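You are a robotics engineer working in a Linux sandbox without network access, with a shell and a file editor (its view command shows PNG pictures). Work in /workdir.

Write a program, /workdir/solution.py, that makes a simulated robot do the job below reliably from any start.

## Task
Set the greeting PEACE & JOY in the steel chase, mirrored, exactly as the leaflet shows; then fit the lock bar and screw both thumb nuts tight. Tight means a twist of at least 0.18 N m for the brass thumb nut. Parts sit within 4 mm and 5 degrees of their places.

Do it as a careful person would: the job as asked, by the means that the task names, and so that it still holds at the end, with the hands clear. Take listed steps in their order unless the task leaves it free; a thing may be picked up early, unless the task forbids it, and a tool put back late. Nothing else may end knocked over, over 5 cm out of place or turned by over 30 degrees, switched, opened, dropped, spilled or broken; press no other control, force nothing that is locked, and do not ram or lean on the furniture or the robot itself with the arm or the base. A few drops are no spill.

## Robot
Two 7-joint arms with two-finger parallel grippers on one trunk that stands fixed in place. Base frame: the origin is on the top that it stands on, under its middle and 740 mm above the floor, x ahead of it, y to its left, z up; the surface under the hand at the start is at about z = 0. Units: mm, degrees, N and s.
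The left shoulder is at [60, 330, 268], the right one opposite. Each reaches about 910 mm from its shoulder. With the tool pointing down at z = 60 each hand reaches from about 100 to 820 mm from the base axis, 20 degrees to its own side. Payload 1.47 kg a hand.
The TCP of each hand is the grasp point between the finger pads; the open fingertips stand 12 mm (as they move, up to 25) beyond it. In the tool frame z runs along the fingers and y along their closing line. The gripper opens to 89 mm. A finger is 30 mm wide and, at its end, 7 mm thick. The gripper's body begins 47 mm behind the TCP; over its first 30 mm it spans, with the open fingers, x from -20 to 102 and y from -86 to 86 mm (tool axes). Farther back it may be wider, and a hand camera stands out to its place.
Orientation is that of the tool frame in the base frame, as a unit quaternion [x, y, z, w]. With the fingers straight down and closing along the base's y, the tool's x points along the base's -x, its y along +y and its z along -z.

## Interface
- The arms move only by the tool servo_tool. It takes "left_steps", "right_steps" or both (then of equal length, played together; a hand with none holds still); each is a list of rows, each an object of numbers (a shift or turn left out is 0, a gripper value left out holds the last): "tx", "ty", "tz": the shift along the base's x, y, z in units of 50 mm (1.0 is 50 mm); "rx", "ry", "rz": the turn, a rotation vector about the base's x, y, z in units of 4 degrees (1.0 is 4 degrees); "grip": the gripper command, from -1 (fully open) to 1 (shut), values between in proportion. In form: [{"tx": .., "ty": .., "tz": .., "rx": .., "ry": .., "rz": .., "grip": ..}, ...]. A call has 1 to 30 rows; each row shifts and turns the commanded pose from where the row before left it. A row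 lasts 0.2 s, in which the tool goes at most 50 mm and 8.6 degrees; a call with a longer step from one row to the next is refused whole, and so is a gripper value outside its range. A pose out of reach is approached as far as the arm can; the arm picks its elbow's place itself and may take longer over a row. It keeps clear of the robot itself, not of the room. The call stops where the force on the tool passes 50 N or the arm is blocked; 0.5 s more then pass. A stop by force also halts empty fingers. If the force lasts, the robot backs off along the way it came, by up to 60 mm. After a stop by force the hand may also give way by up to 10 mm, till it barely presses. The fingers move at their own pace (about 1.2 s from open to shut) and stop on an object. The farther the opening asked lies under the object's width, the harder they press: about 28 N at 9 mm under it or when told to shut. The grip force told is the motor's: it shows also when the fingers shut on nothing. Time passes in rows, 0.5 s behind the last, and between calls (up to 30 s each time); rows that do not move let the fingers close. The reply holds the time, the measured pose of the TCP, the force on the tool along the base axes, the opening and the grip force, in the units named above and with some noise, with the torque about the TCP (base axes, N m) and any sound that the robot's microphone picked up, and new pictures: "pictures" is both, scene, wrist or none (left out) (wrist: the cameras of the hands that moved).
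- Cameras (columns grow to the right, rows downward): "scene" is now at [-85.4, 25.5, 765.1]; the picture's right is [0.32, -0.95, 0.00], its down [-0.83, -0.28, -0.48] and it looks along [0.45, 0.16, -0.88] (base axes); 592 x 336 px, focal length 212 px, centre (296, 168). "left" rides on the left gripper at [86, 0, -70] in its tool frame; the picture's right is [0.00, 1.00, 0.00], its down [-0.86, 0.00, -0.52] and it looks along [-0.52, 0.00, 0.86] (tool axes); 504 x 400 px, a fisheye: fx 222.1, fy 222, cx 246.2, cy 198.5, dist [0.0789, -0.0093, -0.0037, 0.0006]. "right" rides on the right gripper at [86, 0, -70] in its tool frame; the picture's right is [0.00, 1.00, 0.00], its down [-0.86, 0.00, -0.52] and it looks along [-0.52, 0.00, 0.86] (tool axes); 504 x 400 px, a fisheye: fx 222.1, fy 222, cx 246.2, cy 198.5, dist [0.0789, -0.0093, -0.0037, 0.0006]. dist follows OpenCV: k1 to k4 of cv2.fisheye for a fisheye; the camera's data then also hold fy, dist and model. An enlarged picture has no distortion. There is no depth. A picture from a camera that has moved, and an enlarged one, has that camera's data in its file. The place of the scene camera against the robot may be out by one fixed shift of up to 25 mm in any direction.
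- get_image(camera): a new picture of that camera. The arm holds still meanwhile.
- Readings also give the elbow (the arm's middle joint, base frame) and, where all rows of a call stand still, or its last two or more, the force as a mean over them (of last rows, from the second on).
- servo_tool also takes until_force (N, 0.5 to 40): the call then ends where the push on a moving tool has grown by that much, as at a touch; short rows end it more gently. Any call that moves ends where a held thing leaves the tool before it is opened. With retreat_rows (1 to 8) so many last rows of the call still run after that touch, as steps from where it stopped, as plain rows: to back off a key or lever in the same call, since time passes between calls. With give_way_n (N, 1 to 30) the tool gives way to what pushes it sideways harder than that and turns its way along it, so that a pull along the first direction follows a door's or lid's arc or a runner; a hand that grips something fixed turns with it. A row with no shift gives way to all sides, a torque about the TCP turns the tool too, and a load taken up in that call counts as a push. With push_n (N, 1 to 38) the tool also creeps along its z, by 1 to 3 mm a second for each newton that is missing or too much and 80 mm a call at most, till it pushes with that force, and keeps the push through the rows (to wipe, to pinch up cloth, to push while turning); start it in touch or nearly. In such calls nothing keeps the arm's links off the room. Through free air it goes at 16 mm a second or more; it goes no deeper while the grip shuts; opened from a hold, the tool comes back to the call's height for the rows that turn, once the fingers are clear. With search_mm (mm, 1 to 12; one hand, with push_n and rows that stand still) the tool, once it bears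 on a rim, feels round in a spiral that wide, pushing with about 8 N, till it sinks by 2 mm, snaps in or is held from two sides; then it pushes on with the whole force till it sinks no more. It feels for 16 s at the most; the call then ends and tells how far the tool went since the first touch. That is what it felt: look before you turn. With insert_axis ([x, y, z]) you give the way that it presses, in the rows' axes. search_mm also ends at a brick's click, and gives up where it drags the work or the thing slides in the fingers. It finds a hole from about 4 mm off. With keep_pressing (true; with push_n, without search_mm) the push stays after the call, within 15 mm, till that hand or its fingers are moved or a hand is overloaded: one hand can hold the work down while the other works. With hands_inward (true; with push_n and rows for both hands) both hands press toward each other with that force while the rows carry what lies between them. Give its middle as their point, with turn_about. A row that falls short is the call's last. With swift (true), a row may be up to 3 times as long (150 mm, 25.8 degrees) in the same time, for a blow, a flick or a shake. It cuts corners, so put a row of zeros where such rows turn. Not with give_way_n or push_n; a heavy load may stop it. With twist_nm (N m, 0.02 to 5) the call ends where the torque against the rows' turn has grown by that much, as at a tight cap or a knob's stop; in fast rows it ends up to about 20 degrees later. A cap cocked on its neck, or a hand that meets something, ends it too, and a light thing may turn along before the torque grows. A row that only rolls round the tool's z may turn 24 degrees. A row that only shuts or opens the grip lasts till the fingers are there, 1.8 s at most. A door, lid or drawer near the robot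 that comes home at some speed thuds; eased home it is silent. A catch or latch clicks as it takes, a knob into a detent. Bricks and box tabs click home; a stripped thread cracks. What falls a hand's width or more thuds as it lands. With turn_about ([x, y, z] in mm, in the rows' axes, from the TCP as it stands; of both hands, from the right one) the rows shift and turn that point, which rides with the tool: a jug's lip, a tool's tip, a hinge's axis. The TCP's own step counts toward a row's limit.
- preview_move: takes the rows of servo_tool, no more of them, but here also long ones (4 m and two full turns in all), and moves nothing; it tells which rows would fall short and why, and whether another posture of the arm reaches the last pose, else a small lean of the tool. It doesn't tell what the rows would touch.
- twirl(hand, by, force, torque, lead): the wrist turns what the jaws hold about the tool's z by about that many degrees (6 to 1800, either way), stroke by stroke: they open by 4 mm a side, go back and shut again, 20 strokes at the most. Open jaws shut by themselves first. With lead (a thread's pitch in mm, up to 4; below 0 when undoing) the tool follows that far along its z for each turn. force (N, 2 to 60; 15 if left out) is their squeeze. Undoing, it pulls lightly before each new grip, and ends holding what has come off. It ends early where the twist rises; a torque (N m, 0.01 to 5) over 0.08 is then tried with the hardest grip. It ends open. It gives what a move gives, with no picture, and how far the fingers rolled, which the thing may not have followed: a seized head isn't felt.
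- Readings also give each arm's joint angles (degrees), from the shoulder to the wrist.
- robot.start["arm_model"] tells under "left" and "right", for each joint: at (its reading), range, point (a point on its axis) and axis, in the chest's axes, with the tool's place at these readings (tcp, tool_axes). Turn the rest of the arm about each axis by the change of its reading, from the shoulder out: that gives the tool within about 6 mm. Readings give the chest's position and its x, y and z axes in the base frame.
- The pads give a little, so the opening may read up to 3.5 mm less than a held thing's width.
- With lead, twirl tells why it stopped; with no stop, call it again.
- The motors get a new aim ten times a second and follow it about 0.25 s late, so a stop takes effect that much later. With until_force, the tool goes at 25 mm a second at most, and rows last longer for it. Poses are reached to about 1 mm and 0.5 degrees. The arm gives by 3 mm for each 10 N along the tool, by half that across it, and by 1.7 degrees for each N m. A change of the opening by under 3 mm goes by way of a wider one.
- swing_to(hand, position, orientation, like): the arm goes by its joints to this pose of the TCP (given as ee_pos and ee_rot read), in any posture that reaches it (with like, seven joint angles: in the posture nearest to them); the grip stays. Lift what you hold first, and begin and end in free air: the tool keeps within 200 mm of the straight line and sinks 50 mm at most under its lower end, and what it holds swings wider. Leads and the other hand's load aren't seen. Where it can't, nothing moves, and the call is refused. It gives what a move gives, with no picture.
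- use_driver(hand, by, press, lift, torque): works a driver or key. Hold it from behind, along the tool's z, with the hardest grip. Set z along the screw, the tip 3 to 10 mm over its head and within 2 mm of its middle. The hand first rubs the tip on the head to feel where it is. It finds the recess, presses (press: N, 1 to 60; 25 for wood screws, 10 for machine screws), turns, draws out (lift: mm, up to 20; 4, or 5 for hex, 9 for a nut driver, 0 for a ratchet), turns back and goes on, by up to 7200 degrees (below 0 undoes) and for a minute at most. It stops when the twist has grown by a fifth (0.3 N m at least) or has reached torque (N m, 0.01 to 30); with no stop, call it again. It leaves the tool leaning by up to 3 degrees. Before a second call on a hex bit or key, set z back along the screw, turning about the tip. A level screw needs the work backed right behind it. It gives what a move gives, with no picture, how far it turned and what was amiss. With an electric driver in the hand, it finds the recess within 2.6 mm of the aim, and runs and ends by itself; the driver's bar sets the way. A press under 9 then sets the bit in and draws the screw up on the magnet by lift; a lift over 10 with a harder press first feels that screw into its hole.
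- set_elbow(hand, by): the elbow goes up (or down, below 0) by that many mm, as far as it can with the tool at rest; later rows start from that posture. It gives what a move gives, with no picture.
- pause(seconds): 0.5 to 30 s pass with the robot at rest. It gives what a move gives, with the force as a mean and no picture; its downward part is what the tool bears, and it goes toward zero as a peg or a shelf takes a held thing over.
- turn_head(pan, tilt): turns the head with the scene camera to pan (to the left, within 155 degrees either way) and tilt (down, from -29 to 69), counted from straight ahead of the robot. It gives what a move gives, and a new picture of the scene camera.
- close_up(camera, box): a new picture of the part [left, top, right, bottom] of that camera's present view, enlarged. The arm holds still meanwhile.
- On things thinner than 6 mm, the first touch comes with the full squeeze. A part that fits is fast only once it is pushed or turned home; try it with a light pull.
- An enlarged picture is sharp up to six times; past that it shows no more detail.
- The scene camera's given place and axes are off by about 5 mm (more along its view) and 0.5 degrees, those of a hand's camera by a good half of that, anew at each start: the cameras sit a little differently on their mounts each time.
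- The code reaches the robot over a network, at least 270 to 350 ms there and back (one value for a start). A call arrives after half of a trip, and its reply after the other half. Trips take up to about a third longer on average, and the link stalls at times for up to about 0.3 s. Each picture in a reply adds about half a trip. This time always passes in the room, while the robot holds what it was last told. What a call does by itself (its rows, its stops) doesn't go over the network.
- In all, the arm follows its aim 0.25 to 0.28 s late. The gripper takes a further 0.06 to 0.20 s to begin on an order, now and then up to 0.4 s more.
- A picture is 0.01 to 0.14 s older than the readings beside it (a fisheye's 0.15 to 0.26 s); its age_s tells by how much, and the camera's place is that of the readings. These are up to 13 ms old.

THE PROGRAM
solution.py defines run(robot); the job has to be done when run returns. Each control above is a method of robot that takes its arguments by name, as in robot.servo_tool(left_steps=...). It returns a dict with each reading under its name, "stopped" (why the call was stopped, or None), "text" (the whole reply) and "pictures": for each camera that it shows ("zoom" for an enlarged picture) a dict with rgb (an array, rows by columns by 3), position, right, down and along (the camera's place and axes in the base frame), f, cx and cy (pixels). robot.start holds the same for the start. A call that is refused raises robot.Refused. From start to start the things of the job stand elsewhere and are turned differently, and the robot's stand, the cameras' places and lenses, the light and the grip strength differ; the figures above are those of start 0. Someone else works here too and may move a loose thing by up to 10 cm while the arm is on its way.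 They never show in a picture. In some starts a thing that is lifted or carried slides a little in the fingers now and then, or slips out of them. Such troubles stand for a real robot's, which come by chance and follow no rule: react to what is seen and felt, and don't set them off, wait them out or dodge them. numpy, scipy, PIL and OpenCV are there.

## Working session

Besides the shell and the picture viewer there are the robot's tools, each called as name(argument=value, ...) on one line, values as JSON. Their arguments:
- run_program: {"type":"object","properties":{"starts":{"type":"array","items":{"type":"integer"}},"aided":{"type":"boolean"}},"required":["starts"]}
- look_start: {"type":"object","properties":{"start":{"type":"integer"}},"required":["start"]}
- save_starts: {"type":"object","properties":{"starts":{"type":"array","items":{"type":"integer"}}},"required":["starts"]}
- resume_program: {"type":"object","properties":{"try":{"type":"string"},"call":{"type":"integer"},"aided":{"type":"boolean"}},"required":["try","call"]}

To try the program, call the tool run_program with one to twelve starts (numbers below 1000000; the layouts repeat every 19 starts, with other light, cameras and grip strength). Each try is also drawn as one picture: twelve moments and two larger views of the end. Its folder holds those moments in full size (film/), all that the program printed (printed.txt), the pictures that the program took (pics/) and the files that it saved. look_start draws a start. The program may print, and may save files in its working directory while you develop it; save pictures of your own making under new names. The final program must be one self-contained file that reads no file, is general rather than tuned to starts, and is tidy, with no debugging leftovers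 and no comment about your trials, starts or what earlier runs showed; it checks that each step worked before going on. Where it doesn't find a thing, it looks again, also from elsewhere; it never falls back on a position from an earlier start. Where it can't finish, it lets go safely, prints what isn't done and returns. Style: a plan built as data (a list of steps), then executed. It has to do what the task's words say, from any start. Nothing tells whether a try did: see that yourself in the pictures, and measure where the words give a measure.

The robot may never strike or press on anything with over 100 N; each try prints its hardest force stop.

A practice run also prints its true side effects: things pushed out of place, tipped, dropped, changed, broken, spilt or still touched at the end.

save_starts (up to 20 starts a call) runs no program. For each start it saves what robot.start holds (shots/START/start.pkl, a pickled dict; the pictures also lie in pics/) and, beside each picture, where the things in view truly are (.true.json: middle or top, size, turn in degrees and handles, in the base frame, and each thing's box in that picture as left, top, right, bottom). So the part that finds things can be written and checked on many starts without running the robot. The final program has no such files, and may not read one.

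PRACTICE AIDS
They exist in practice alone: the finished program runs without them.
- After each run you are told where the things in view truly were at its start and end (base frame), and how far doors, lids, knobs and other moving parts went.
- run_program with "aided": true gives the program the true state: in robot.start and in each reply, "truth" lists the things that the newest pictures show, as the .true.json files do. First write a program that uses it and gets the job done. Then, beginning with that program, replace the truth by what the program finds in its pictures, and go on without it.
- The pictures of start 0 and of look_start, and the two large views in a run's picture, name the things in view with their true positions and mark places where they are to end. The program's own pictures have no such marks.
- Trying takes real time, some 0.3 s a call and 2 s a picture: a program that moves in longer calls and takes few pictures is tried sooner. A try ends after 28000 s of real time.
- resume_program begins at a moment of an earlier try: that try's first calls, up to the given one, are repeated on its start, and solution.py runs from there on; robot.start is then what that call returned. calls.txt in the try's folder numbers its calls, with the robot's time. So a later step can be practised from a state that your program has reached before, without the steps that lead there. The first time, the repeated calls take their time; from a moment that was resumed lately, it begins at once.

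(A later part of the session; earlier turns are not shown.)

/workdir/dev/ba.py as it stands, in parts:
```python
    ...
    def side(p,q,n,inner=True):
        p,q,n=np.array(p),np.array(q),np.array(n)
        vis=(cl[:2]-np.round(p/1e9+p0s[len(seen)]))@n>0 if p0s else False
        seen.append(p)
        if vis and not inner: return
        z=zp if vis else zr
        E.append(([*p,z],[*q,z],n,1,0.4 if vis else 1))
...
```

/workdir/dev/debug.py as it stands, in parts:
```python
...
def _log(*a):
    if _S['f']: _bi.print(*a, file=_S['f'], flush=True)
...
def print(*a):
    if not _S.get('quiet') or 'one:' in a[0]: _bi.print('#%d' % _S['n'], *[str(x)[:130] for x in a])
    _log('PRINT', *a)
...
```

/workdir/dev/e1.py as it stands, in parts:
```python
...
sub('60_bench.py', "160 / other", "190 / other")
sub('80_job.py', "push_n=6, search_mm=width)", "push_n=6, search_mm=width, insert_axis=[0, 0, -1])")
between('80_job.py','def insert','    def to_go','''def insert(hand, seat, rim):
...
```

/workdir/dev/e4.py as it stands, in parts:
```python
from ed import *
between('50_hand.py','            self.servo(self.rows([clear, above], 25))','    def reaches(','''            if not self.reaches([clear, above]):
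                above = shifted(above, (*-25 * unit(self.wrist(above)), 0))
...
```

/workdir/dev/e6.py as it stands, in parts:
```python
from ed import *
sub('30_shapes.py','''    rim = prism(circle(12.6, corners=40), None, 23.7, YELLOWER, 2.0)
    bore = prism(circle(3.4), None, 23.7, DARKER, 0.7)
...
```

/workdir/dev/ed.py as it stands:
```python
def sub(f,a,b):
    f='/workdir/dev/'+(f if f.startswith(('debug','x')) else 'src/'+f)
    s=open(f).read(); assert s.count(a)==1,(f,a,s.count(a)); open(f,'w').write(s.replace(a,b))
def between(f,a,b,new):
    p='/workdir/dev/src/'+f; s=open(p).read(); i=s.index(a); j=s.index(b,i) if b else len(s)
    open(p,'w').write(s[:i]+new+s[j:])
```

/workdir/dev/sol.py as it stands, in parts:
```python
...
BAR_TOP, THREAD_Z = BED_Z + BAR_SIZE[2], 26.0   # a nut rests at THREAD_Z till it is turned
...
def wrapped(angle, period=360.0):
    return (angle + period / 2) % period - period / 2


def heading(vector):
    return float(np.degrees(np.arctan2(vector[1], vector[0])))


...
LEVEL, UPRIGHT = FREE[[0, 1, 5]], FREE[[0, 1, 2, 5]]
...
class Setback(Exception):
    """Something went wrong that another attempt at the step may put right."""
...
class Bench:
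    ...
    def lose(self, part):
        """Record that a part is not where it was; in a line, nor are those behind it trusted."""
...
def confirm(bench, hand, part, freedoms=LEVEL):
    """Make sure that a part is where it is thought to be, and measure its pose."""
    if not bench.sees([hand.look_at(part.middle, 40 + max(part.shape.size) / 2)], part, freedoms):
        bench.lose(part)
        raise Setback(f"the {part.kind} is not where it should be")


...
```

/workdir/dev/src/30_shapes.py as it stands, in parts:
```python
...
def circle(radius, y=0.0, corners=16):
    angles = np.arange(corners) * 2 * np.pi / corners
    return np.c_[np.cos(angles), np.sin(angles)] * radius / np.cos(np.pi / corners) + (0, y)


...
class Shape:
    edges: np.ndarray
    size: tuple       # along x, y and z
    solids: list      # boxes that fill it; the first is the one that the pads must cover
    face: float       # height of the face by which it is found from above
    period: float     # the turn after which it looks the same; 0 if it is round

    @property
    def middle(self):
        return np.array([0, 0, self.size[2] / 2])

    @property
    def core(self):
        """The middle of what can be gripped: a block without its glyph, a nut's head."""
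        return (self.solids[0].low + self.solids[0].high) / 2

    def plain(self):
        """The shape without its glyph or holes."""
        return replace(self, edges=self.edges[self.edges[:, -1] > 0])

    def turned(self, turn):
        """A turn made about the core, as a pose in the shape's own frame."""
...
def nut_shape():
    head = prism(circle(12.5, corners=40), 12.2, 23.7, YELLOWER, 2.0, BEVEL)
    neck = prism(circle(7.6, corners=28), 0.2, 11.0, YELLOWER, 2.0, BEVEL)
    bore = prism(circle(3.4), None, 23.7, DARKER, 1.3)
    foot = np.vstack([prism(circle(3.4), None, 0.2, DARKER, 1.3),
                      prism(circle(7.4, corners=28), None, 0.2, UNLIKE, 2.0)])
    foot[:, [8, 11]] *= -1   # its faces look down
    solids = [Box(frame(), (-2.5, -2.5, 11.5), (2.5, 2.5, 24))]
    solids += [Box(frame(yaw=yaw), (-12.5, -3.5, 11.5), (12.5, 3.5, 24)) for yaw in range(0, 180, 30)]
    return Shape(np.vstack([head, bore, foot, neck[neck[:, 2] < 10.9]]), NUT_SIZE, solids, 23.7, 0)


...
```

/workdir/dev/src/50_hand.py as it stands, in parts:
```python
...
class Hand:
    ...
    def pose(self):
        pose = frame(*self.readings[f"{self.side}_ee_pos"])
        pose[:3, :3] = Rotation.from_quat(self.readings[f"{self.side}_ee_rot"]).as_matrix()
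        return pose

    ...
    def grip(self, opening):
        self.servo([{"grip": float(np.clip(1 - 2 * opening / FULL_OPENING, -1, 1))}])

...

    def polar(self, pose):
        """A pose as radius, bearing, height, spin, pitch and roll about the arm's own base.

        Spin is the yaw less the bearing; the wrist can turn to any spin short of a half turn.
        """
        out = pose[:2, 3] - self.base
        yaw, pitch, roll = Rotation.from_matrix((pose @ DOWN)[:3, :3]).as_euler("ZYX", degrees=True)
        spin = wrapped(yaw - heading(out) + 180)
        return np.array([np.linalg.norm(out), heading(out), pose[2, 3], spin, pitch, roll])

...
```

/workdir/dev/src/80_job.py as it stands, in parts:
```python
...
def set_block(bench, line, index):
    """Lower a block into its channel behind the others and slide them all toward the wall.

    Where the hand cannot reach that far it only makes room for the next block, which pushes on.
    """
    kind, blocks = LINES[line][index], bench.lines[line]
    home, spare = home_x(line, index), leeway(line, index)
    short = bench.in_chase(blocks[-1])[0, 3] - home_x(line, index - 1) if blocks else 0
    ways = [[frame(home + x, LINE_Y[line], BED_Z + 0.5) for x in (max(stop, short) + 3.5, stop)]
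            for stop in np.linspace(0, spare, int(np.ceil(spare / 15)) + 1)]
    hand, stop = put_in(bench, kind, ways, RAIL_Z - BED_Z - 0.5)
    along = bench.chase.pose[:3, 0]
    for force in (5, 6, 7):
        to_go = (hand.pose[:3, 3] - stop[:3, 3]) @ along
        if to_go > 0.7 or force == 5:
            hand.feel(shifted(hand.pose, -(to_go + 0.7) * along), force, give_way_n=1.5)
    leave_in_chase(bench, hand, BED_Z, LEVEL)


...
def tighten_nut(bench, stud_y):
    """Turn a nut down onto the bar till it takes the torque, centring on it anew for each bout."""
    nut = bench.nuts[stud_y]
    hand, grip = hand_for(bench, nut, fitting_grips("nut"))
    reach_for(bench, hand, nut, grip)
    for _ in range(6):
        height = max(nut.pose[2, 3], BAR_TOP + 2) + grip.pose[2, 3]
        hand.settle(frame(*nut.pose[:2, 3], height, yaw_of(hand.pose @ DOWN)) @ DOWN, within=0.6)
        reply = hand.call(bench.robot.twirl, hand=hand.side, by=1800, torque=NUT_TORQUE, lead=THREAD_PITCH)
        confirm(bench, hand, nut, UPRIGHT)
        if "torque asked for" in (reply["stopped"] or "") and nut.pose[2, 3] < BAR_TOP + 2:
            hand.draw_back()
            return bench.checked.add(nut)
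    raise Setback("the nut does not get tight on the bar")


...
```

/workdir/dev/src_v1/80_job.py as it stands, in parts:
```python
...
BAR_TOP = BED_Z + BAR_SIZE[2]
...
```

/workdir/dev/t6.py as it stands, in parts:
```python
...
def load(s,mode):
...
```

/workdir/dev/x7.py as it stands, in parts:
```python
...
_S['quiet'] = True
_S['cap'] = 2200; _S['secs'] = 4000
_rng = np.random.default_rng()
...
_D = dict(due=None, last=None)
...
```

```bash
cd /workdir/runs; sed -n 816,831p 027_start63/out.txt | cut -c1-250; sed -n 968,975p 027_start69/out.txt | cut -c1-200;  sed -n 848,856p 027_start70/out.txt | cut -c1-250
```

```text
#850 t1342 R move._servo2 [3] (251.5 163.0 94.1|-91.8 -0.0 -0.2)  w 34.9 F [0.1, 0.6, -0.2] J3 8 EY -193  
#851 t1343 R move._servo2 [1] (250.9 161.4 90.1|-91.3 0.3 0.3)  w 34.9 F [0.1, 0.8, -0.3] J3 8 EY -195  
#852 t1344 R move._servo2 [1] (250.8 162.8 90.6|-91.3 -0.1 -0.1)  w 34.9 F [-1.4, -0.1, 0.2] J3 8 EY -191  
#853 t1346 R feel._servo2 [6, 3.0] (250.8 162.9 67.7|-91.8 -0.0 -0.2)  w 34.9 F [-0.6, -0.5, 1.1] J3 8 EY -182  
   v854 sees ['nut'] (251.0 162.1 27.8|-91.5 0.0 0.0) d (0.1 -0.2 0.0|0.0 0.0 0.0) a 0.92 in chase (100.4 -40.5 27.8|0.0 0.0 0.0)
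#855 t1348 R move._servo2 [1] (250.4 161.6 67.7|-91.8 -0.0 -0.2)  w 34.9 F [-0.4, -0.4, 0.7] J3 8 EY -181  
#856 t1349 R move._servo2 [1] (251.8 162.6 68.1|-91.8 -0.4 0.2)  w 34.9 F [-0.1, 0.6, 0.8] J3 8 EY -181  
#857 t1350 R move._servo2 [1] (250.5 161.5 66.5|-91.8 -0.0 -0.2)  w 34.9 F [-0.2, -0.7, 0.3] J3 8 EY -181  
#858 t1415 R <lambda>.tighten_nut [1800, 0.3, 1.0] (250.9 160.5 64.1|57.4 0.4 -0.3)  w 39.2 F [0.7, 0.7, -0.3] J3 -36 EY -149  fingers rolled: 1110.0 | strokes: 7
   v859 sees ['nut'] (250.6 160.2 27.8|-91.5 0.0 0.0) d (1.9 -0.4 -0.0|0.0 0.0 0.0) a 0.32 in chase (102.3 -40.9 27.8|0.0 0.0 0.0)
PRINT screw the lower thumb nut tight: the nut is not where it should be
== have the hands empty and up cpu 66
#861 t1417 R move._servo2 [3] (251.4 159.1 130.2|57.4 0.3 -0.2)  w 39.2 F [-0.9, -0.5, -0.2] J3 -50 EY -171  
== find the chase and all parts cpu 66
#862 t1419 R grip._servo2 [1] (251.9 159.2 130.0|57.4 0.4 -0.3)  w 49.2 F [0.9, -0.2, -1.3] J3 -50 EY -171  
#864 t1421 R move._servo2 [3] (249.0 161.6 230.2|40.0 -0.4 -0.0)  w 49.2 F [0.2, -0.3, -0.4] J3 -92 EY -131  
#866 t1191 R move._servo2 [1] (260.0 154.9 67.4|-99.5 -0.2 0.1)  w 35.0 F [0.1, 0.1, 1.0] J3 20 EY -193  
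#867 t1192 R move._servo2 [1] (260.5 154.6 66.3|-99.5 0.1 -0.2)  w 35.0 F [-1.5, 0.5, -0.3] J3 21 EY -195  
#868 t1257 R <lambda>.tighten_nut [1800, 0.3, 1.0] (260.4 152.9 64.1|60.0 -0.0 -0.2)  w 40.1 F [0.4, -0.3, -0.3] J3 -29 EY -158  fingers rolled: 1100.0 | strokes: 7
   v869 sees ['nut'] (259.8 151.0 28.7|-99.6 0.0 0.0) d (3.4 -0.1 1.2|0.0 0.0 0.0) a 0.31 in chase (103.0 39.6 28.7|0.0 0.0 0.0)
PRINT screw the upper thumb nut tight: the nut is not where it should be
== have the hands empty and up cpu 77
#871 t1259 R move._servo2 [3] (259.4 152.6 128.4|59.7 -0.3 0.1)  w 40.1 F [-0.2, -0.5, 0.0] J3 -42 EY -182  
== find the chase and all parts cpu 77
#804 t1102 L move._servo2 [1] (290.0 160.3 67.8|-172.7 0.1 0.2)  w 34.6 F [0.3, -0.9, -0.2] J3 21 EY 327  
#805 t1103 L move._servo2 [1] (289.5 159.4 67.3|-172.7 -0.1 -0.2)  w 34.6 F [0.0, 0.2, 0.0] J3 22 EY 325  
#806 t1168 L <lambda>.tighten_nut [1800, 0.3, 1.0] (287.8 159.3 63.4|-53.5 0.7 1.1)  w 38.5 F [-0.4, -1.0, 0.0] J3 -46 EY 411  fingers rolled: 1140.0 | strokes: 7
   v807 sees ['nut'] (290.3 157.5 22.2|-82.8 0.0 0.0) d (2.1 0.7 -5.7|0.0 0.0 0.0) a 0.23 in chase (104.4 42.0 22.2|0.0 0.0 0.0)
PRINT screw the upper thumb nut tight: the nut is not where it should be
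== have the hands empty and up cpu 70
#809 t1170 L move._servo2 [3] (286.1 159.1 129.4|-53.5 0.5 1.0)  w 38.5 F [0.2, -0.6, -0.8] J3 -43 EY 487  
== find the chase and all parts cpu 70
#810 t1172 L grip._servo2 [1] (286.0 159.3 129.4|-53.5 0.6 1.0)  w 49.5 F [0.4, -0.3, -0.8] J3 -43 EY 484  
```

```bash
cd /workdir/runs; sed -n 832,836p 027_start63/out.txt | cut -c1-330; sed -n 976,980p 027_start69/out.txt | cut -c1-330;  sed -n 857,860p 027_start70/out.txt | cut -c1-330; for r in 020 027; do echo $r; grep -h -A1 "torque asked" $r*/out.txt | grep sees | sed -E 's/.*a ([0-9.]+) in chase \(\S+ \S+ ([0-9.]+).*/\2:\1/' | sort -n | tr '\n' ' '; echo; done
```

```text
#865 t1422 R go.raise_elbow [200] (249.3 161.4 230.7|40.1 -0.4 -0.0)  w 49.2 F [-0.9, 0.2, 0.7] J3 -92 EY -132  right hand out of reach, approached as far as the arm can: row 1
#867 t1425 R grip._servo2 [1] (249.3 161.4 230.7|40.1 -0.4 -0.0)  w 49.2 F [-0.2, 0.2, 0.0] J3 -92 EY -132  
#869 t1427 R move._servo2 [3] (251.7 162.6 133.8|39.9 0.3 0.1)  w 49.2 F [0.0, 0.0, -0.4] J3 -81 EY -119  
#870 t1428 R go.raise_elbow [200] (251.7 162.6 134.0|39.9 0.3 0.1)  w 49.2 F [0.2, -0.1, -0.2] J3 -78 EY -124  right hand out of reach, approached as far as the arm can: row 1
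#872 t1430 R grip._servo2 [1] (251.8 162.6 134.0|39.9 0.2 0.1)  w 49.2 F [-0.7, 0.1, -1.0] J3 -78 EY -124  
#872 t1261 R grip._servo2 [1] (259.8 152.6 128.1|59.6 -0.3 -0.0)  w 49.4 F [-0.5, 0.0, 0.4] J3 -42 EY -184  
#874 t1262 R move._servo2 [3] (259.0 155.2 231.3|40.3 -0.3 0.1)  w 49.4 F [-0.6, 0.3, 0.4] J3 -91 EY -139  
#875 t1264 R go.raise_elbow [200] (259.7 155.0 231.1|40.3 -0.3 0.0)  w 49.4 F [0.0, -0.2, 0.2] J3 -91 EY -136  right hand out of reach, approached as far as the arm can: row 1
#877 t1267 R grip._servo2 [1] (259.7 155.0 231.1|40.3 -0.3 0.0)  w 49.4 F [0.1, 0.7, 0.4] J3 -91 EY -136  
#879 t1269 R move._servo2 [3] (260.6 153.6 133.3|39.9 0.3 0.1)  w 49.4 F [-0.4, -0.1, -0.3] J3 -82 EY -119  
#812 t1174 L move._servo2 [4] (290.0 157.9 230.0|-79.9 -0.2 -0.3)  w 49.5 F [0.8, -1.4, -1.2] J3 -50 EY 564  
#813 t1175 L go.raise_elbow [200] (289.8 157.7 229.8|-79.9 0.1 -0.2)  w 49.5 F [-0.4, 0.0, -0.1] J3 -51 EY 560  left hand out of reach, approached as far as the arm can: row 1
#815 t1178 L grip._servo2 [1] (289.8 157.7 229.8|-79.9 0.1 -0.2)  w 49.5 F [0.2, 0.2, 0.8] J3 -51 EY 560  
#817 t1180 L move._servo2 [3] (289.5 159.5 135.6|-80.0 0.1 0.1)  w 49.5 F [1.0, 0.5, -0.2] J3 -65 EY 579  
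020
18.4:0.99 18.6:0.87 19.2:1.00 19.3:0.96 19.3:0.99 19.3:0.99 19.3:1.00 19.4:0.93 19.4:0.96 19.4:0.99 19.4:1.00 19.5:0.99 19.5:1.00 19.6:0.96 19.6:0.97 19.7:0.97 19.7:0.98 19.8:0.96 19.8:0.96 19.8:0.97 20.0:0.93 20.0:0.97 20.1:0.93 20.2:0.91 
027
20.4:0.89 20.4:0.89 20.4:0.90 20.5:0.88 20.5:0.97 20.5:0.97 20.6:0.87 20.6:0.94 20.7:0.84 20.7:0.85 21.1:0.87 
```

```bash
cd /workdir/dev; cat > t9.py <<'EOF'
from ed import *
sub('30_shapes.py','circle(12.5, corners=40)','circle(12.6, corners=40)')
sub('50_hand.py','''    def polar(self, pose):
        """A pose as radius, bearing, height, spin, pitch and roll about the arm's own base.

        Spin is the yaw less the bearing; the wrist can turn to any spin short of a half turn.
        """''','''    def polar(self, pose):
        """A pose as radius, bearing, height, spin, pitch and roll about the arm's own base.

        Spin is the yaw less the bearing; the wrist can turn to any spin short of a half turn.
        The present pose may lie beyond that; then the last joint tells on which side.
        """''')
sub('50_hand.py','''        spin = wrapped(yaw - heading(out) + 180)
''','''        near = self.twist if np.array_equal(pose, self.pose) else 0.0
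        spin = near + wrapped(yaw - heading(out) + 180 - near)
''')
sub('50_hand.py','''    @property
    def is_low(self):''','''    @property
    def twist(self):
        """The last joint's angle, counted the same way round for both arms."""
        return self.readings[f"{self.side}_joint angles"][6] * (1 if self.side == "left" else -1)

    @property
    def is_low(self):''')
sub('80_job.py','''        confirm(bench, hand, nut, UPRIGHT)
''','''        nut.pose[2, 3] = np.clip(hand.pose[2, 3] - grip.pose[2, 3] + 1, BAR_TOP, THREAD_Z)
        confirm(bench, hand, nut, UPRIGHT)
''')
sub('80_job.py','''        height = max(nut.pose[2, 3], BAR_TOP + 2) + grip.pose[2, 3]''','''        height = np.clip(nut.pose[2, 3], BAR_TOP + 2, THREAD_Z) + grip.pose[2, 3]''')
sub('80_job.py','for force in (5, 6, 7):','for force in (5, 6, 7, 7):')
EOF
python3 t9.py; ./build.sh x7.py; python3 - <<'EOF'
import pickle,numpy as np
for n in (0,5,11):
    s=pickle.load(open(f'/workdir/shots/{n}/start.pkl','rb'))
    for h in ('left','right'):
        m=s['arm_model'][h]; print(n,h,m['range'][6],np.round(np.array(m['tool_axes'])@m['axis'][6],2),end=' | ')
    print()
EOF
cd ../runs; grep -h -A1 "tighten_nut \[" 020*/out.txt | grep -v "^--" | paste - - | sed -E 's/^\S+ \S+ (\S) .*1.0\] \(\S+ \S+ ([0-9.]+).* a ([0-9.]+) in chase \(\S+ \S+ ([0-9.]+).*/\2 \4/' | awk '{printf "%.1f ", $2-($1-39.6)}' | tr ' ' '\n' | sort -n | sed -n '1p;4p;20p;36p;52p;68p;$p' | tr '\n' ' '
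```

```text
0 left [-175.0, 175.0] [ 0.  0. -1.] | 0 right [-175.0, 175.0] [0. 0. 1.] | 
5 left [-175.0, 175.0] [ 0.  0. -1.] | 5 right [-175.0, 175.0] [0. 0. 1.] | 
11 left [-175.0, 175.0] [ 0.  0. -1.] | 11 right [-175.0, 175.0] [-0. -0.  1.] | 
-3.1 -2.7 -1.5 -0.7 0.3 1.3 1.7 
```

```bash
cd /workdir/dev; cat > t9.py <<'EOF'
from ed import *
sub('80_job.py','''np.clip(hand.pose[2, 3] - grip.pose[2, 3] + 1, BAR_TOP, THREAD_Z)
''','''np.clip(nut.pose[2, 3] - 2, BAR_TOP, THREAD_Z - 2)   # a bout's rough travel
''')
EOF
python3 t9.py; cat >> x7.py <<'EOF'
# practice only: once, lose sight of a nut after a bout
_confirm = confirm
def confirm(bench, hand, part, freedoms=LEVEL):
    if _tb.extract_stack()[-2].name == 'tighten_nut' and not _D.get('lost'):
        _D['lost'] = True; bench.lose(part); _log('INJECTED LOSS', hand.polar(hand.pose), hand.twist); raise Setback('injected')
    _confirm(bench, hand, part, freedoms)
EOF
sed -i "s/_S\['cap'\] = 2200/_S['cap'] = 1500/" x7.py; ./build.sh x7.py
```

```text
(no output)
```

run_program(starts=[63,69,70,73,74,75], aided=true)

```text
start 63: the program ran to its end; ended at 1388 s after 772 calls; force stops 0; side effects: none; picture: runs/028_start63/film.png
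truly, at the start (base frame, mm): steel type chase middle [294.0, 261.0, 16.0], turned -92.0 degrees; red star type middle [227.0, -9.0, 12.0], turned -77.0 degrees; letter e type middle [222.0, 473.0, 12.0], turned -104.0 degrees; letter c type middle [448.0, 89.0, 12.0], turned -103.0 degrees; letter a type middle [330.0, 565.0, 12.0], turned -51.0 degrees; letter e type middle [168.0, -2.0, 12.0], turned -114.0 degrees; letter p type middle [292.0, 439.0, 12.0], turned -120.0 degrees; red star type middle [353.0, 492.0, 12.0], turned -124.0 degrees; grey spacer middle [418.0, 446.0, 10.0], turned -61.0 degrees; green tree type middle [388.0, -22.0, 12.0], turned -71.0 degrees; letter y type middle [134.0, 400.0, 12.0], turned -132.0 degrees; letter o type middle [115.0, 138.0, 12.0], turned -67.0 degrees; letter j type middle [212.0, 526.0, 12.0], turned -91.0 degrees; ampersand type middle [271.0, 96.0, 12.0], turned -92.0 degrees; grey spacer middle [361.0, 81.0, 10.0], turned -87.0 degrees; alloy lock bar middle [398.0, 336.0, 6.0], turned 3.0 degrees
truly, at the end (base frame, mm): steel type chase middle [293.0, 261.0, 16.0], turned -92.0 degrees; red star type middle [324.0, 350.0, 20.0], turned -92.0 degrees; letter e type middle [321.0, 241.0, 20.0], turned -92.0 degrees; letter c type middle [323.0, 299.0, 20.0], turned -92.0 degrees; letter a type middle [321.0, 269.0, 20.0], turned -92.0 degrees; letter e type middle [323.0, 323.0, 20.0], turned -92.0 degrees; letter p type middle [319.0, 217.0, 20.0], turned -92.0 degrees; red star type middle [318.0, 190.0, 20.0], turned -92.0 degrees; grey spacer middle [268.0, 354.0, 18.0], turned -92.0 degrees; green tree type middle [267.0, 329.0, 20.0], turned -92.0 degrees; letter y type middle [266.0, 301.0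, 20.0], turned -92.0 degrees; letter o type middle [265.0, 272.0, 20.0], turned -92.0 degrees; letter j type middle [264.0, 247.0, 20.0], turned -92.0 degrees; ampersand type middle [263.0, 220.0, 20.0], turned -92.0 degrees; grey spacer middle [261.0, 189.0, 18.0], turned -91.0 degrees; alloy lock bar middle [289.0, 159.0, 14.0], turned -92.0 degrees
#772 Done: the greeting is set and locked.

start 69: the program ran to its end; ended at 1779 s after 1072 calls; force stops 0; side effects: none; picture: runs/028_start69/film.png
truly, at the start (base frame, mm): steel type chase middle [239.0, 259.0, 16.0], turned -100.0 degrees; red star type middle [209.0, 9.0, 12.0], turned -112.0 degrees; letter e type middle [289.0, 426.0, 12.0], turned -98.0 degrees; letter c type middle [409.0, 21.0, 12.0], turned -89.0 degrees; letter a type middle [263.0, 566.0, 12.0], turned -104.0 degrees; letter e type middle [351.0, -20.0, 12.0], turned -73.0 degrees; letter p type middle [281.0, 471.0, 12.0], turned -90.0 degrees; red star type middle [464.0, 431.0, 12.0], turned -90.0 degrees; grey spacer middle [347.0, 457.0, 10.0], turned -96.0 degrees; green tree type middle [284.0, -39.0, 12.0], turned -54.0 degrees; letter y type middle [187.0, 548.0, 12.0], turned -105.0 degrees; letter o type middle [283.0, 88.0, 12.0], turned -79.0 degrees; letter j type middle [195.0, 473.0, 12.0], turned -88.0 degrees; ampersand type middle [345.0, 72.0, 12.0], turned -73.0 degrees; grey spacer middle [388.0, 148.0, 10.0], turned -89.0 degrees; alloy lock bar middle [456.0, 319.0, 6.0], turned -12.0 degrees
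truly, at the end (base frame, mm): steel type chase middle [239.0, 259.0, 16.0], turned -100.0 degrees; red star type middle [283.0, 343.0, 20.0], turned -100.0 degrees; letter e type middle [264.0, 236.0, 20.0], turned -100.0 degrees; letter c type middle [274.0, 293.0, 20.0], turned -100.0 degrees; letter a type middle [268.0, 263.0, 20.0], turned -100.0 degrees; letter e type middle [278.0, 317.0, 20.0], turned -100.0 degrees; letter p type middle [259.0, 213.0, 20.0], turned -100.0 degrees; red star type middle [255.0, 185.0, 20.0], turned -100.0 degrees; grey spacer middle [198.0, 193.0, 18.0], turned -100.0 degrees; green tree type middle [222.0, 330.0, 20.0], turned -100.0 degrees; letter y type middle [218.0, 303.0, 20.0], turned -100.0 degrees; letter o type middle [212.0, 274.0, 20.0], turned -100.0 degrees; letter j type middle [208.0, 249.0, 20.0], turned -100.0 degrees; ampersand type middle [204.0, 223.0, 20.0], turned -100.0 degrees; grey spacer middle [227.0, 355.0, 18.0], turned -100.0 degrees; alloy lock bar middle [222.0, 160.0, 14.0], turned -100.0 degrees
#1072 Done: the greeting is set and locked.

start 70: the program ran to its end; ended at 1593 s after 944 calls; force stops 0; side effects: none; picture: runs/028_start70/film.png
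truly, at the start (base frame, mm): steel type chase middle [236.0, 255.0, 16.0], turned -83.0 degrees; red star type middle [152.0, 6.0, 12.0], turned -107.0 degrees; letter e type middle [236.0, 452.0, 12.0], turned -82.0 degrees; letter c type middle [436.0, 60.0, 12.0], turned -116.0 degrees; letter a type middle [361.0, 521.0, 12.0], turned -82.0 degrees; letter e type middle [292.0, -6.0, 12.0], turned -94.0 degrees; letter p type middle [325.0, 431.0, 12.0], turned -79.0 degrees; red star type middle [474.0, 536.0, 12.0], turned -52.0 degrees; grey spacer middle [417.0, 439.0, 10.0], turned -78.0 degrees; green tree type middle [349.0, -26.0, 12.0], turned -93.0 degrees; letter y type middle [107.0, 425.0, 12.0], turned -53.0 degrees; letter o type middle [89.0, 156.0, 12.0], turned -103.0 degrees; letter j type middle [259.0, 498.0, 12.0], turned -119.0 degrees; ampersand type middle [328.0, 76.0, 12.0], turned -82.0 degrees; grey spacer middle [409.0, 159.0, 10.0], turned -62.0 degrees; alloy lock bar middle [398.0, 337.0, 6.0], turned 12.0 degrees
truly, at the end (base frame, mm): steel type chase middle [236.0, 255.0, 16.0], turned -83.0 degrees; red star type middle [253.0, 348.0, 20.0], turned -83.0 degrees; letter e type middle [266.0, 240.0, 20.0], turned -83.0 degrees; letter c type middle [259.0, 297.0, 20.0], turned -83.0 degrees; letter a type middle [263.0, 268.0, 20.0], turned -83.0 degrees; letter e type middle [256.0, 322.0, 20.0], turned -83.0 degrees; letter p type middle [270.0, 217.0, 20.0], turned -83.0 degrees; red star type middle [272.0, 190.0, 20.0], turned -83.0 degrees; grey spacer middle [196.0, 343.0, 18.0], turned -83.0 degrees; green tree type middle [199.0, 318.0, 20.0], turned -83.0 degrees; letter y type middle [203.0, 291.0,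 20.0], turned -83.0 degrees; letter o type middle [206.0, 261.0, 20.0], turned -83.0 degrees; letter j type middle [210.0, 237.0, 20.0], turned -83.0 degrees; ampersand type middle [213.0, 210.0, 20.0], turned -83.0 degrees; grey spacer middle [217.0, 180.0, 18.0], turned -83.0 degrees; alloy lock bar middle [249.0, 155.0, 14.0], turned -82.0 degrees
#944 Done: the greeting is set and locked.

start 73: the program ran to its end; ended at 1565 s after 892 calls; force stops 0; side effects: none; picture: runs/028_start73/film.png
truly, at the start (base frame, mm): steel type chase middle [228.0, 281.0, 16.0], turned -78.0 degrees; red star type middle [156.0, 19.0, 12.0], turned -77.0 degrees; letter e type middle [293.0, 470.0, 12.0], turned -100.0 degrees; letter c type middle [476.0, 104.0, 12.0], turned -93.0 degrees; letter a type middle [368.0, 547.0, 12.0], turned -84.0 degrees; letter e type middle [311.0, -9.0, 12.0], turned -76.0 degrees; letter p type middle [353.0, 347.0, 12.0], turned -128.0 degrees; red star type middle [349.0, 465.0, 12.0], turned -90.0 degrees; grey spacer middle [401.0, 404.0, 10.0], turned -83.0 degrees; green tree type middle [374.0, -26.0, 12.0], turned -93.0 degrees; letter y type middle [116.0, 498.0, 12.0], turned -78.0 degrees; letter o type middle [183.0, 73.0, 12.0], turned -104.0 degrees; letter j type middle [253.0, 537.0, 12.0], turned -107.0 degrees; ampersand type middle [284.0, 88.0, 12.0], turned -102.0 degrees; grey spacer middle [360.0, 67.0, 10.0], turned -80.0 degrees; alloy lock bar middle [405.0, 298.0, 6.0], turned 0.0 degrees
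truly, at the end (base frame, mm): steel type chase middle [228.0, 281.0, 16.0], turned -79.0 degrees; red star type middle [238.0, 375.0, 20.0], turned -79.0 degrees; letter e type middle [259.0, 268.0, 20.0], turned -79.0 degrees; letter c type middle [248.0, 325.0, 20.0], turned -79.0 degrees; letter a type middle [254.0, 296.0, 20.0], turned -79.0 degrees; letter e type middle [243.0, 349.0, 20.0], turned -79.0 degrees; letter p type middle [264.0, 245.0, 20.0], turned -79.0 degrees; red star type middle [270.0, 218.0, 20.0], turned -78.0 degrees; grey spacer middle [182.0, 366.0, 18.0], turned -79.0 degrees; green tree type middle [187.0, 341.0, 20.0], turned -79.0 degrees; letter y type middle [192.0, 314.0, 20.0], turned -79.0 degrees; letter o type middle [198.0, 285.0, 20.0], turned -79.0 degrees; letter j type middle [203.0, 261.0, 20.0], turned -79.0 degrees; ampersand type middle [208.0, 234.0, 20.0], turned -79.0 degrees; grey spacer middle [214.0, 205.0, 18.0], turned -80.0 degrees; alloy lock bar middle [247.0, 182.0, 14.0], turned -78.0 degrees
#892 Done: the greeting is set and locked.

start 74: the program ran to its end; ended at 1812 s after 1078 calls; force stops 0; side effects: none; picture: runs/028_start74/film.png
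truly, at the start (base frame, mm): steel type chase middle [288.0, 254.0, 16.0], turned -83.0 degrees; red star type middle [139.0, 3.0, 12.0], turned -113.0 degrees; letter e type middle [148.0, 463.0, 12.0], turned -106.0 degrees; letter c type middle [462.0, 73.0, 12.0], turned -83.0 degrees; letter a type middle [361.0, 541.0, 12.0], turned -89.0 degrees; letter e type middle [324.0, -28.0, 12.0], turned -102.0 degrees; letter p type middle [271.0, 446.0, 12.0], turned -109.0 degrees; red star type middle [422.0, 563.0, 12.0], turned -56.0 degrees; grey spacer middle [388.0, 454.0, 10.0], turned -114.0 degrees; green tree type middle [386.0, -21.0, 12.0], turned -56.0 degrees; letter y type middle [130.0, 400.0, 12.0], turned -98.0 degrees; letter o type middle [131.0, 206.0, 12.0], turned -134.0 degrees; letter j type middle [297.0, 519.0, 12.0], turned -90.0 degrees; ampersand type middle [287.0, 71.0, 12.0], turned -94.0 degrees; grey spacer middle [350.0, 92.0, 10.0], turned -81.0 degrees; alloy lock bar middle [417.0, 317.0, 6.0], turned -15.0 degrees
truly, at the end (base frame, mm): steel type chase middle [287.0, 254.0, 16.0], turned -84.0 degrees; red star type middle [306.0, 347.0, 20.0], turned -84.0 degrees; letter e type middle [317.0, 239.0, 20.0], turned -84.0 degrees; letter c type middle [311.0, 296.0, 20.0], turned -84.0 degrees; letter a type middle [315.0, 266.0, 20.0], turned -84.0 degrees; letter e type middle [309.0, 321.0, 20.0], turned -84.0 degrees; letter p type middle [320.0, 215.0, 20.0], turned -84.0 degrees; red star type middle [323.0, 188.0, 20.0], turned -84.0 degrees; grey spacer middle [266.0, 180.0, 18.0], turned -84.0 degrees; green tree type middle [252.0, 318.0, 20.0], turned -84.0 degrees; letter y type middle [255.0, 290.0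, 20.0], turned -84.0 degrees; letter o type middle [258.0, 261.0, 20.0], turned -84.0 degrees; letter j type middle [260.0, 236.0, 20.0], turned -84.0 degrees; ampersand type middle [263.0, 209.0, 20.0], turned -84.0 degrees; grey spacer middle [249.0, 343.0, 18.0], turned -84.0 degrees; alloy lock bar middle [297.0, 153.0, 14.0], turned -83.0 degrees
#1078 Done: the greeting is set and locked.

start 75: the program ran to its end; ended at 1454 s after 890 calls; force stops 0; side effects: none; picture: runs/028_start75/film.png
truly, at the start (base frame, mm): steel type chase middle [294.0, 270.0, 16.0], turned -80.0 degrees; red star type middle [165.0, 45.0, 12.0], turned -95.0 degrees; letter e type middle [274.0, 464.0, 12.0], turned -94.0 degrees; letter c type middle [416.0, 72.0, 12.0], turned -94.0 degrees; letter a type middle [358.0, 523.0, 12.0], turned -97.0 degrees; letter e type middle [247.0, -18.0, 12.0], turned -124.0 degrees; letter p type middle [335.0, 462.0, 12.0], turned -94.0 degrees; red star type middle [453.0, 552.0, 12.0], turned -99.0 degrees; grey spacer middle [402.0, 455.0, 10.0], turned -96.0 degrees; green tree type middle [374.0, -26.0, 12.0], turned -91.0 degrees; letter y type middle [201.0, 496.0, 12.0], turned -57.0 degrees; letter o type middle [228.0, 83.0, 12.0], turned -114.0 degrees; letter j type middle [230.0, 550.0, 12.0], turned -116.0 degrees; ampersand type middle [289.0, 65.0, 12.0], turned -93.0 degrees; grey spacer middle [362.0, 100.0, 10.0], turned -92.0 degrees; alloy lock bar middle [430.0, 355.0, 6.0], turned -3.0 degrees
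truly, at the end (base frame, mm): steel type chase middle [294.0, 270.0, 16.0], turned -80.0 degrees; red star type middle [306.0, 363.0, 20.0], turned -80.0 degrees; letter e type middle [325.0, 256.0, 20.0], turned -80.0 degrees; letter c type middle [315.0, 313.0, 20.0], turned -80.0 degrees; letter a type middle [320.0, 284.0, 20.0], turned -80.0 degrees; letter e type middle [311.0, 338.0, 20.0], turned -80.0 degrees; letter p type middle [329.0, 233.0, 20.0], turned -80.0 degrees; red star type middle [334.0, 206.0, 20.0], turned -80.0 degrees; grey spacer middle [278.0, 194.0, 18.0], turned -80.0 degrees; green tree type middle [255.0, 331.0, 20.0], turned -80.0 degrees; letter y type middle [259.0, 304.0, 20.0], turned -80.0 degrees; letter o type middle [264.0, 274.0, 20.0], turned -80.0 degrees; letter j type middle [268.0, 250.0, 20.0], turned -80.0 degrees; ampersand type middle [273.0, 224.0, 20.0], turned -80.0 degrees; grey spacer middle [250.0, 356.0, 18.0], turned -80.0 degrees; alloy lock bar middle [311.0, 170.0, 14.0], turned -79.0 degrees
#890 Done: the greeting is set and locked.
```

```bash
cd /workdir/runs; grep -h "INJECTED LOSS" 028*/out.txt; grep -h PRINT 028*/out.txt | sed -E 's/PRINT [^:]*: //' | sort | uniq -c | sort -rn | head -14; grep -h -A1 "torque asked" 028*/out.txt | grep sees | sed -E 's/.*a ([0-9.]+) in chase \(\S+ \S+ ([0-9.]+).*/\2:\1/' | sort -n | tr '\n' ' '; cd ../dev; cp -r src src_v2d; echo; awk 'length>100' sol.py | wc -l; awk 'length>110' sol.py | wc -l; python3 - <<'EOF'
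import ast,re,collections
s=open('sol.py').read(); t=ast.parse(s)
names=collections.Counter(re.findall(r'[A-Za-z_]\w*',s))
for n in ast.walk(t):
    if isinstance(n,(ast.FunctionDef,ast.ClassDef)) and names[n.name]<2: print('unused',n.name)
    if isinstance(n,ast.Name) and names[n.id]<2 and isinstance(n.ctx,ast.Store): print('unused',n.id)
    if isinstance(n,ast.alias) and names[n.asname or n.name]<2: print('unused import',n.name)
    if isinstance(n,ast.FunctionDef):
        st={x.id for x in ast.walk(n) if isinstance(x,ast.Name) and isinstance(x.ctx,ast.Store)}|{a.arg for a in n.args.args}; ld={x.id for x in ast.walk(n) if isinstance(x,ast.Name) and isinstance(x.ctx,ast.Load)}
        if st-ld-{'_','self'}: print(n.name,st-ld-{'_','self'})
EOF
```

```text
INJECTED LOSS [ 320.   -32.5   63.1 -159.4    0.2   -0.1] -158.0
INJECTED LOSS [ 522.4   67.4   63.6 -158.7    0.     0.5] -157.3
INJECTED LOSS [ 284.6  -36.8   61.8 -156.5    0.8    0.2] -153.2
INJECTED LOSS [ 267.   -31.8   62.8 -197.     0.3    0. ] -175.5
INJECTED LOSS [ 326.8  -31.7   61.1 -151.4   -0.1   -0.8] -152.6
INJECTED LOSS [ 328.7  -27.7   63.7 -161.9   -0.6   -0.3] -160.0
     13 the nut slipped out of the fingers
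      6 the greeting is set and locked.
      6 injected
      3 the nut is not where it should be
      1 the bar slipped out of the fingers
      1 the bar does not sit in its place
      1 the Y slipped out of the fingers
      1 the & slipped out of the fingers
19.8:1.00 20.0:0.97 20.1:0.96 20.2:0.94 20.2:0.96 20.2:0.96 20.3:0.89 20.3:0.97 20.3:0.99 20.4:0.85 20.4:0.86 20.4:0.94 
47
2
edge_feature {'view'}
rise_feature {'view'}
```

```bash
cd /workdir/dev; python3 -c "import black" 2>&1 | tail -1; for f in src/*.py; do awk -v f=$(basename $f | cut -c1-2) 'length>100{sub(/^ +/,""); print f":"FNR": "$0}' $f; done
```

```text
ModuleNotFoundError: No module named 'black'
30:13: """Samples of one edge, as rows of point, tangent, its two faces' normals, contrast and bevel."""
30:31: edges.append(edge([*start, low], [*end, low], (0, 0, -1), side, contrast, spacing, bevel))
30:33: edges.append(edge([*start, low], [*start, high], side, before, contrast, spacing, bevel))
30:130: solids += [Box(frame(yaw=yaw), (-12.5, -3.5, 11.5), (12.5, 3.5, 24)) for yaw in range(0, 180, 30)]
30:185: """Of the poses in which the part looks as it does, take the one turned least from a pose."""
40:71: shown &= contrast.any(1) | (transform(pose, points)[:, 2] > 7)   # grey is lost in its own shadow
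40:185: matches += [Match(view, SHAPES["chase"], chase, reach, view.fingers) for view in chase_views]
40:187: weights = [match.weights(pose, reach) for match, pose in zip(matches, poses(np.zeros(9)))]
45:76: return np.dstack([lightness(colours), (colours[..., 0] - colours[..., 2]) / colours.sum(axis=2)])
45:131: """For each view of a type block's face: its colours, where they should be ink, and its slant."""
45:142: corners = [np.round((line - origin) * 16).astype(np.int32) for line in glyph_outlines(kind)]
47:32: steps = [np.linspace(low, high, int((high - low) / 11) + 2) for low, high in zip(body.low, body.high)]
47:44: rays = np.dstack([(np.dstack([columns, rows]) - view.centre) / view.focal, np.ones(rows.shape)])
47:99: poses[:, :3, :3] = Rotation.from_rotvec(turns, degrees=True).as_matrix() @ poses[:, :3, :3]
47:100: poses[:, :3, 3] = cores + shift * random.normal(size=(count, 3)) - poses[:, :3, :3] @ shape.core
47:105: votes = np.hstack([sum(view.votes(kind, batch, blur) for view in evidence) for batch in batches])
47:119: poses = best_distinct([scattered(poses, 20000, *scatter) for _ in range(batches)], blur, most)
50:225: return View(picture, shifted(tool, np.median(self.offsets, axis=0)), self.opening, self.mount)
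60:44: """Boxes for the unknown ground on both sides of the kit and for the leaflet on its easel."""
60:64: "nut": [frame(STUD_X, y, THREAD_Z) for y in STUD_Y if y not in self.nuts]}.get(kind, [])
60:94: return apart(error, frame()) < 3.0 and abs(error[2, 3]) < 4.5 and abs(turn) < 3.5 and lean_of(error) < 5
60:109: elif part.kind == "bar" and self.sits(part, frame(STUD_X, 0, np.clip(z, BED_Z, BAR_TOP + 2))):
60:116: elif part.kind == "nut" and 45 < lean_of(part.pose) < 135:   # round, so y may as well be level
60:147: for rise, radius, lean, turn in product((0, 40, 130), (None, 380, 290, 230), leans, range(3)):
60:192: if self.strain(hand, pose) < 0.93 and clearance([pose], LOOKING_OPENING, boxes) > 0]
60:196: return 3 * back + abs(hand.polar(pose) - hand.polar(hand.pose))[3] + 350 * self.is_resting(hand)
60:246: """Enter the parts that stand in an area; returns the known ones that should show but don't."""
60:267: self.span = min(self.span[0], part.middle[1] - right), max(self.span[1], part.middle[1] + left)
60:274: points = [part.middle for part in find_parts(wide, area, self.things()) if part.kind == lost.kind]
60:287: guesses = [lost, *(Part(lost.kind, self.chase.pose @ place) for place in self.stud_places(lost.kind))]
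60:288: pose = next((guess.pose for guess in guesses if self.sees(views, guess, FREE, CONVINCING)), None)
60:290: pose = find_fallen(views, lost.kind, point, [box for box in self.things() if box.distance(point) < 150])
60:306: shapes = [self.forme()] + ([] if "lines" in self.checked else [self.chase.shape, SHADED_CHASE])
60:307: pose, agreement = max((fit([view], shape, self.chase.pose, hiders=hiders) for shape in shapes),
70:50: """For each lean of the hand, its best grip to take a part as it lies and stand it in a stance."""
70:53: backs = (0, 4, -4, 8, -8, 12, -12, 16, -16) if shape.period else (0, 4, -4, 7.5, -7.5, 10.5, -10.5)
70:99: holds = [(effort(bench, hand, part, grip, [part.pose], grip.margin) + grip.awkwardness, part, hand, grip)
70:107: for way in islice((way for way in ways if effort(bench, hand, part, grip, way) < np.inf), 12):
70:115: if onward and hand.reaches([*picking, *hand.arc(onward, 0.2), *tools, *hand.way_back(tools[-1])]):
80:34: raise Setback("not found: " + ", ".join(bench.missing() if "chase" in bench.checked else ["chase"]))
80:43: """Bring a fallen part onto the table upright, or to where it can be turned up; then look anew."""
80:48: holds = list(product(bench.hands, grips if lean_of(stance) > 45 else fitting_grips(part.kind)))
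80:134: hand, grip = hand_for(bench, bar, [Grip(frame(5, 0, tips, yaw) @ DOWN, 0, 0) for yaw in (90, 270)])
80:164: reply = hand.call(bench.robot.twirl, hand=hand.side, by=1800, torque=NUT_TORQUE, lead=THREAD_PITCH)
80:165: nut.pose[2, 3] = np.clip(nut.pose[2, 3] - 2, BAR_TOP, THREAD_Z - 2)   # a bout's rough travel
80:222: *(block_step(line, index) for line, kinds in enumerate(LINES) for index in range(len(kinds))),
80:229: Step("take the hands clear", Bench.make_way, lambda bench: all(map(bench.is_resting, bench.hands))),
```

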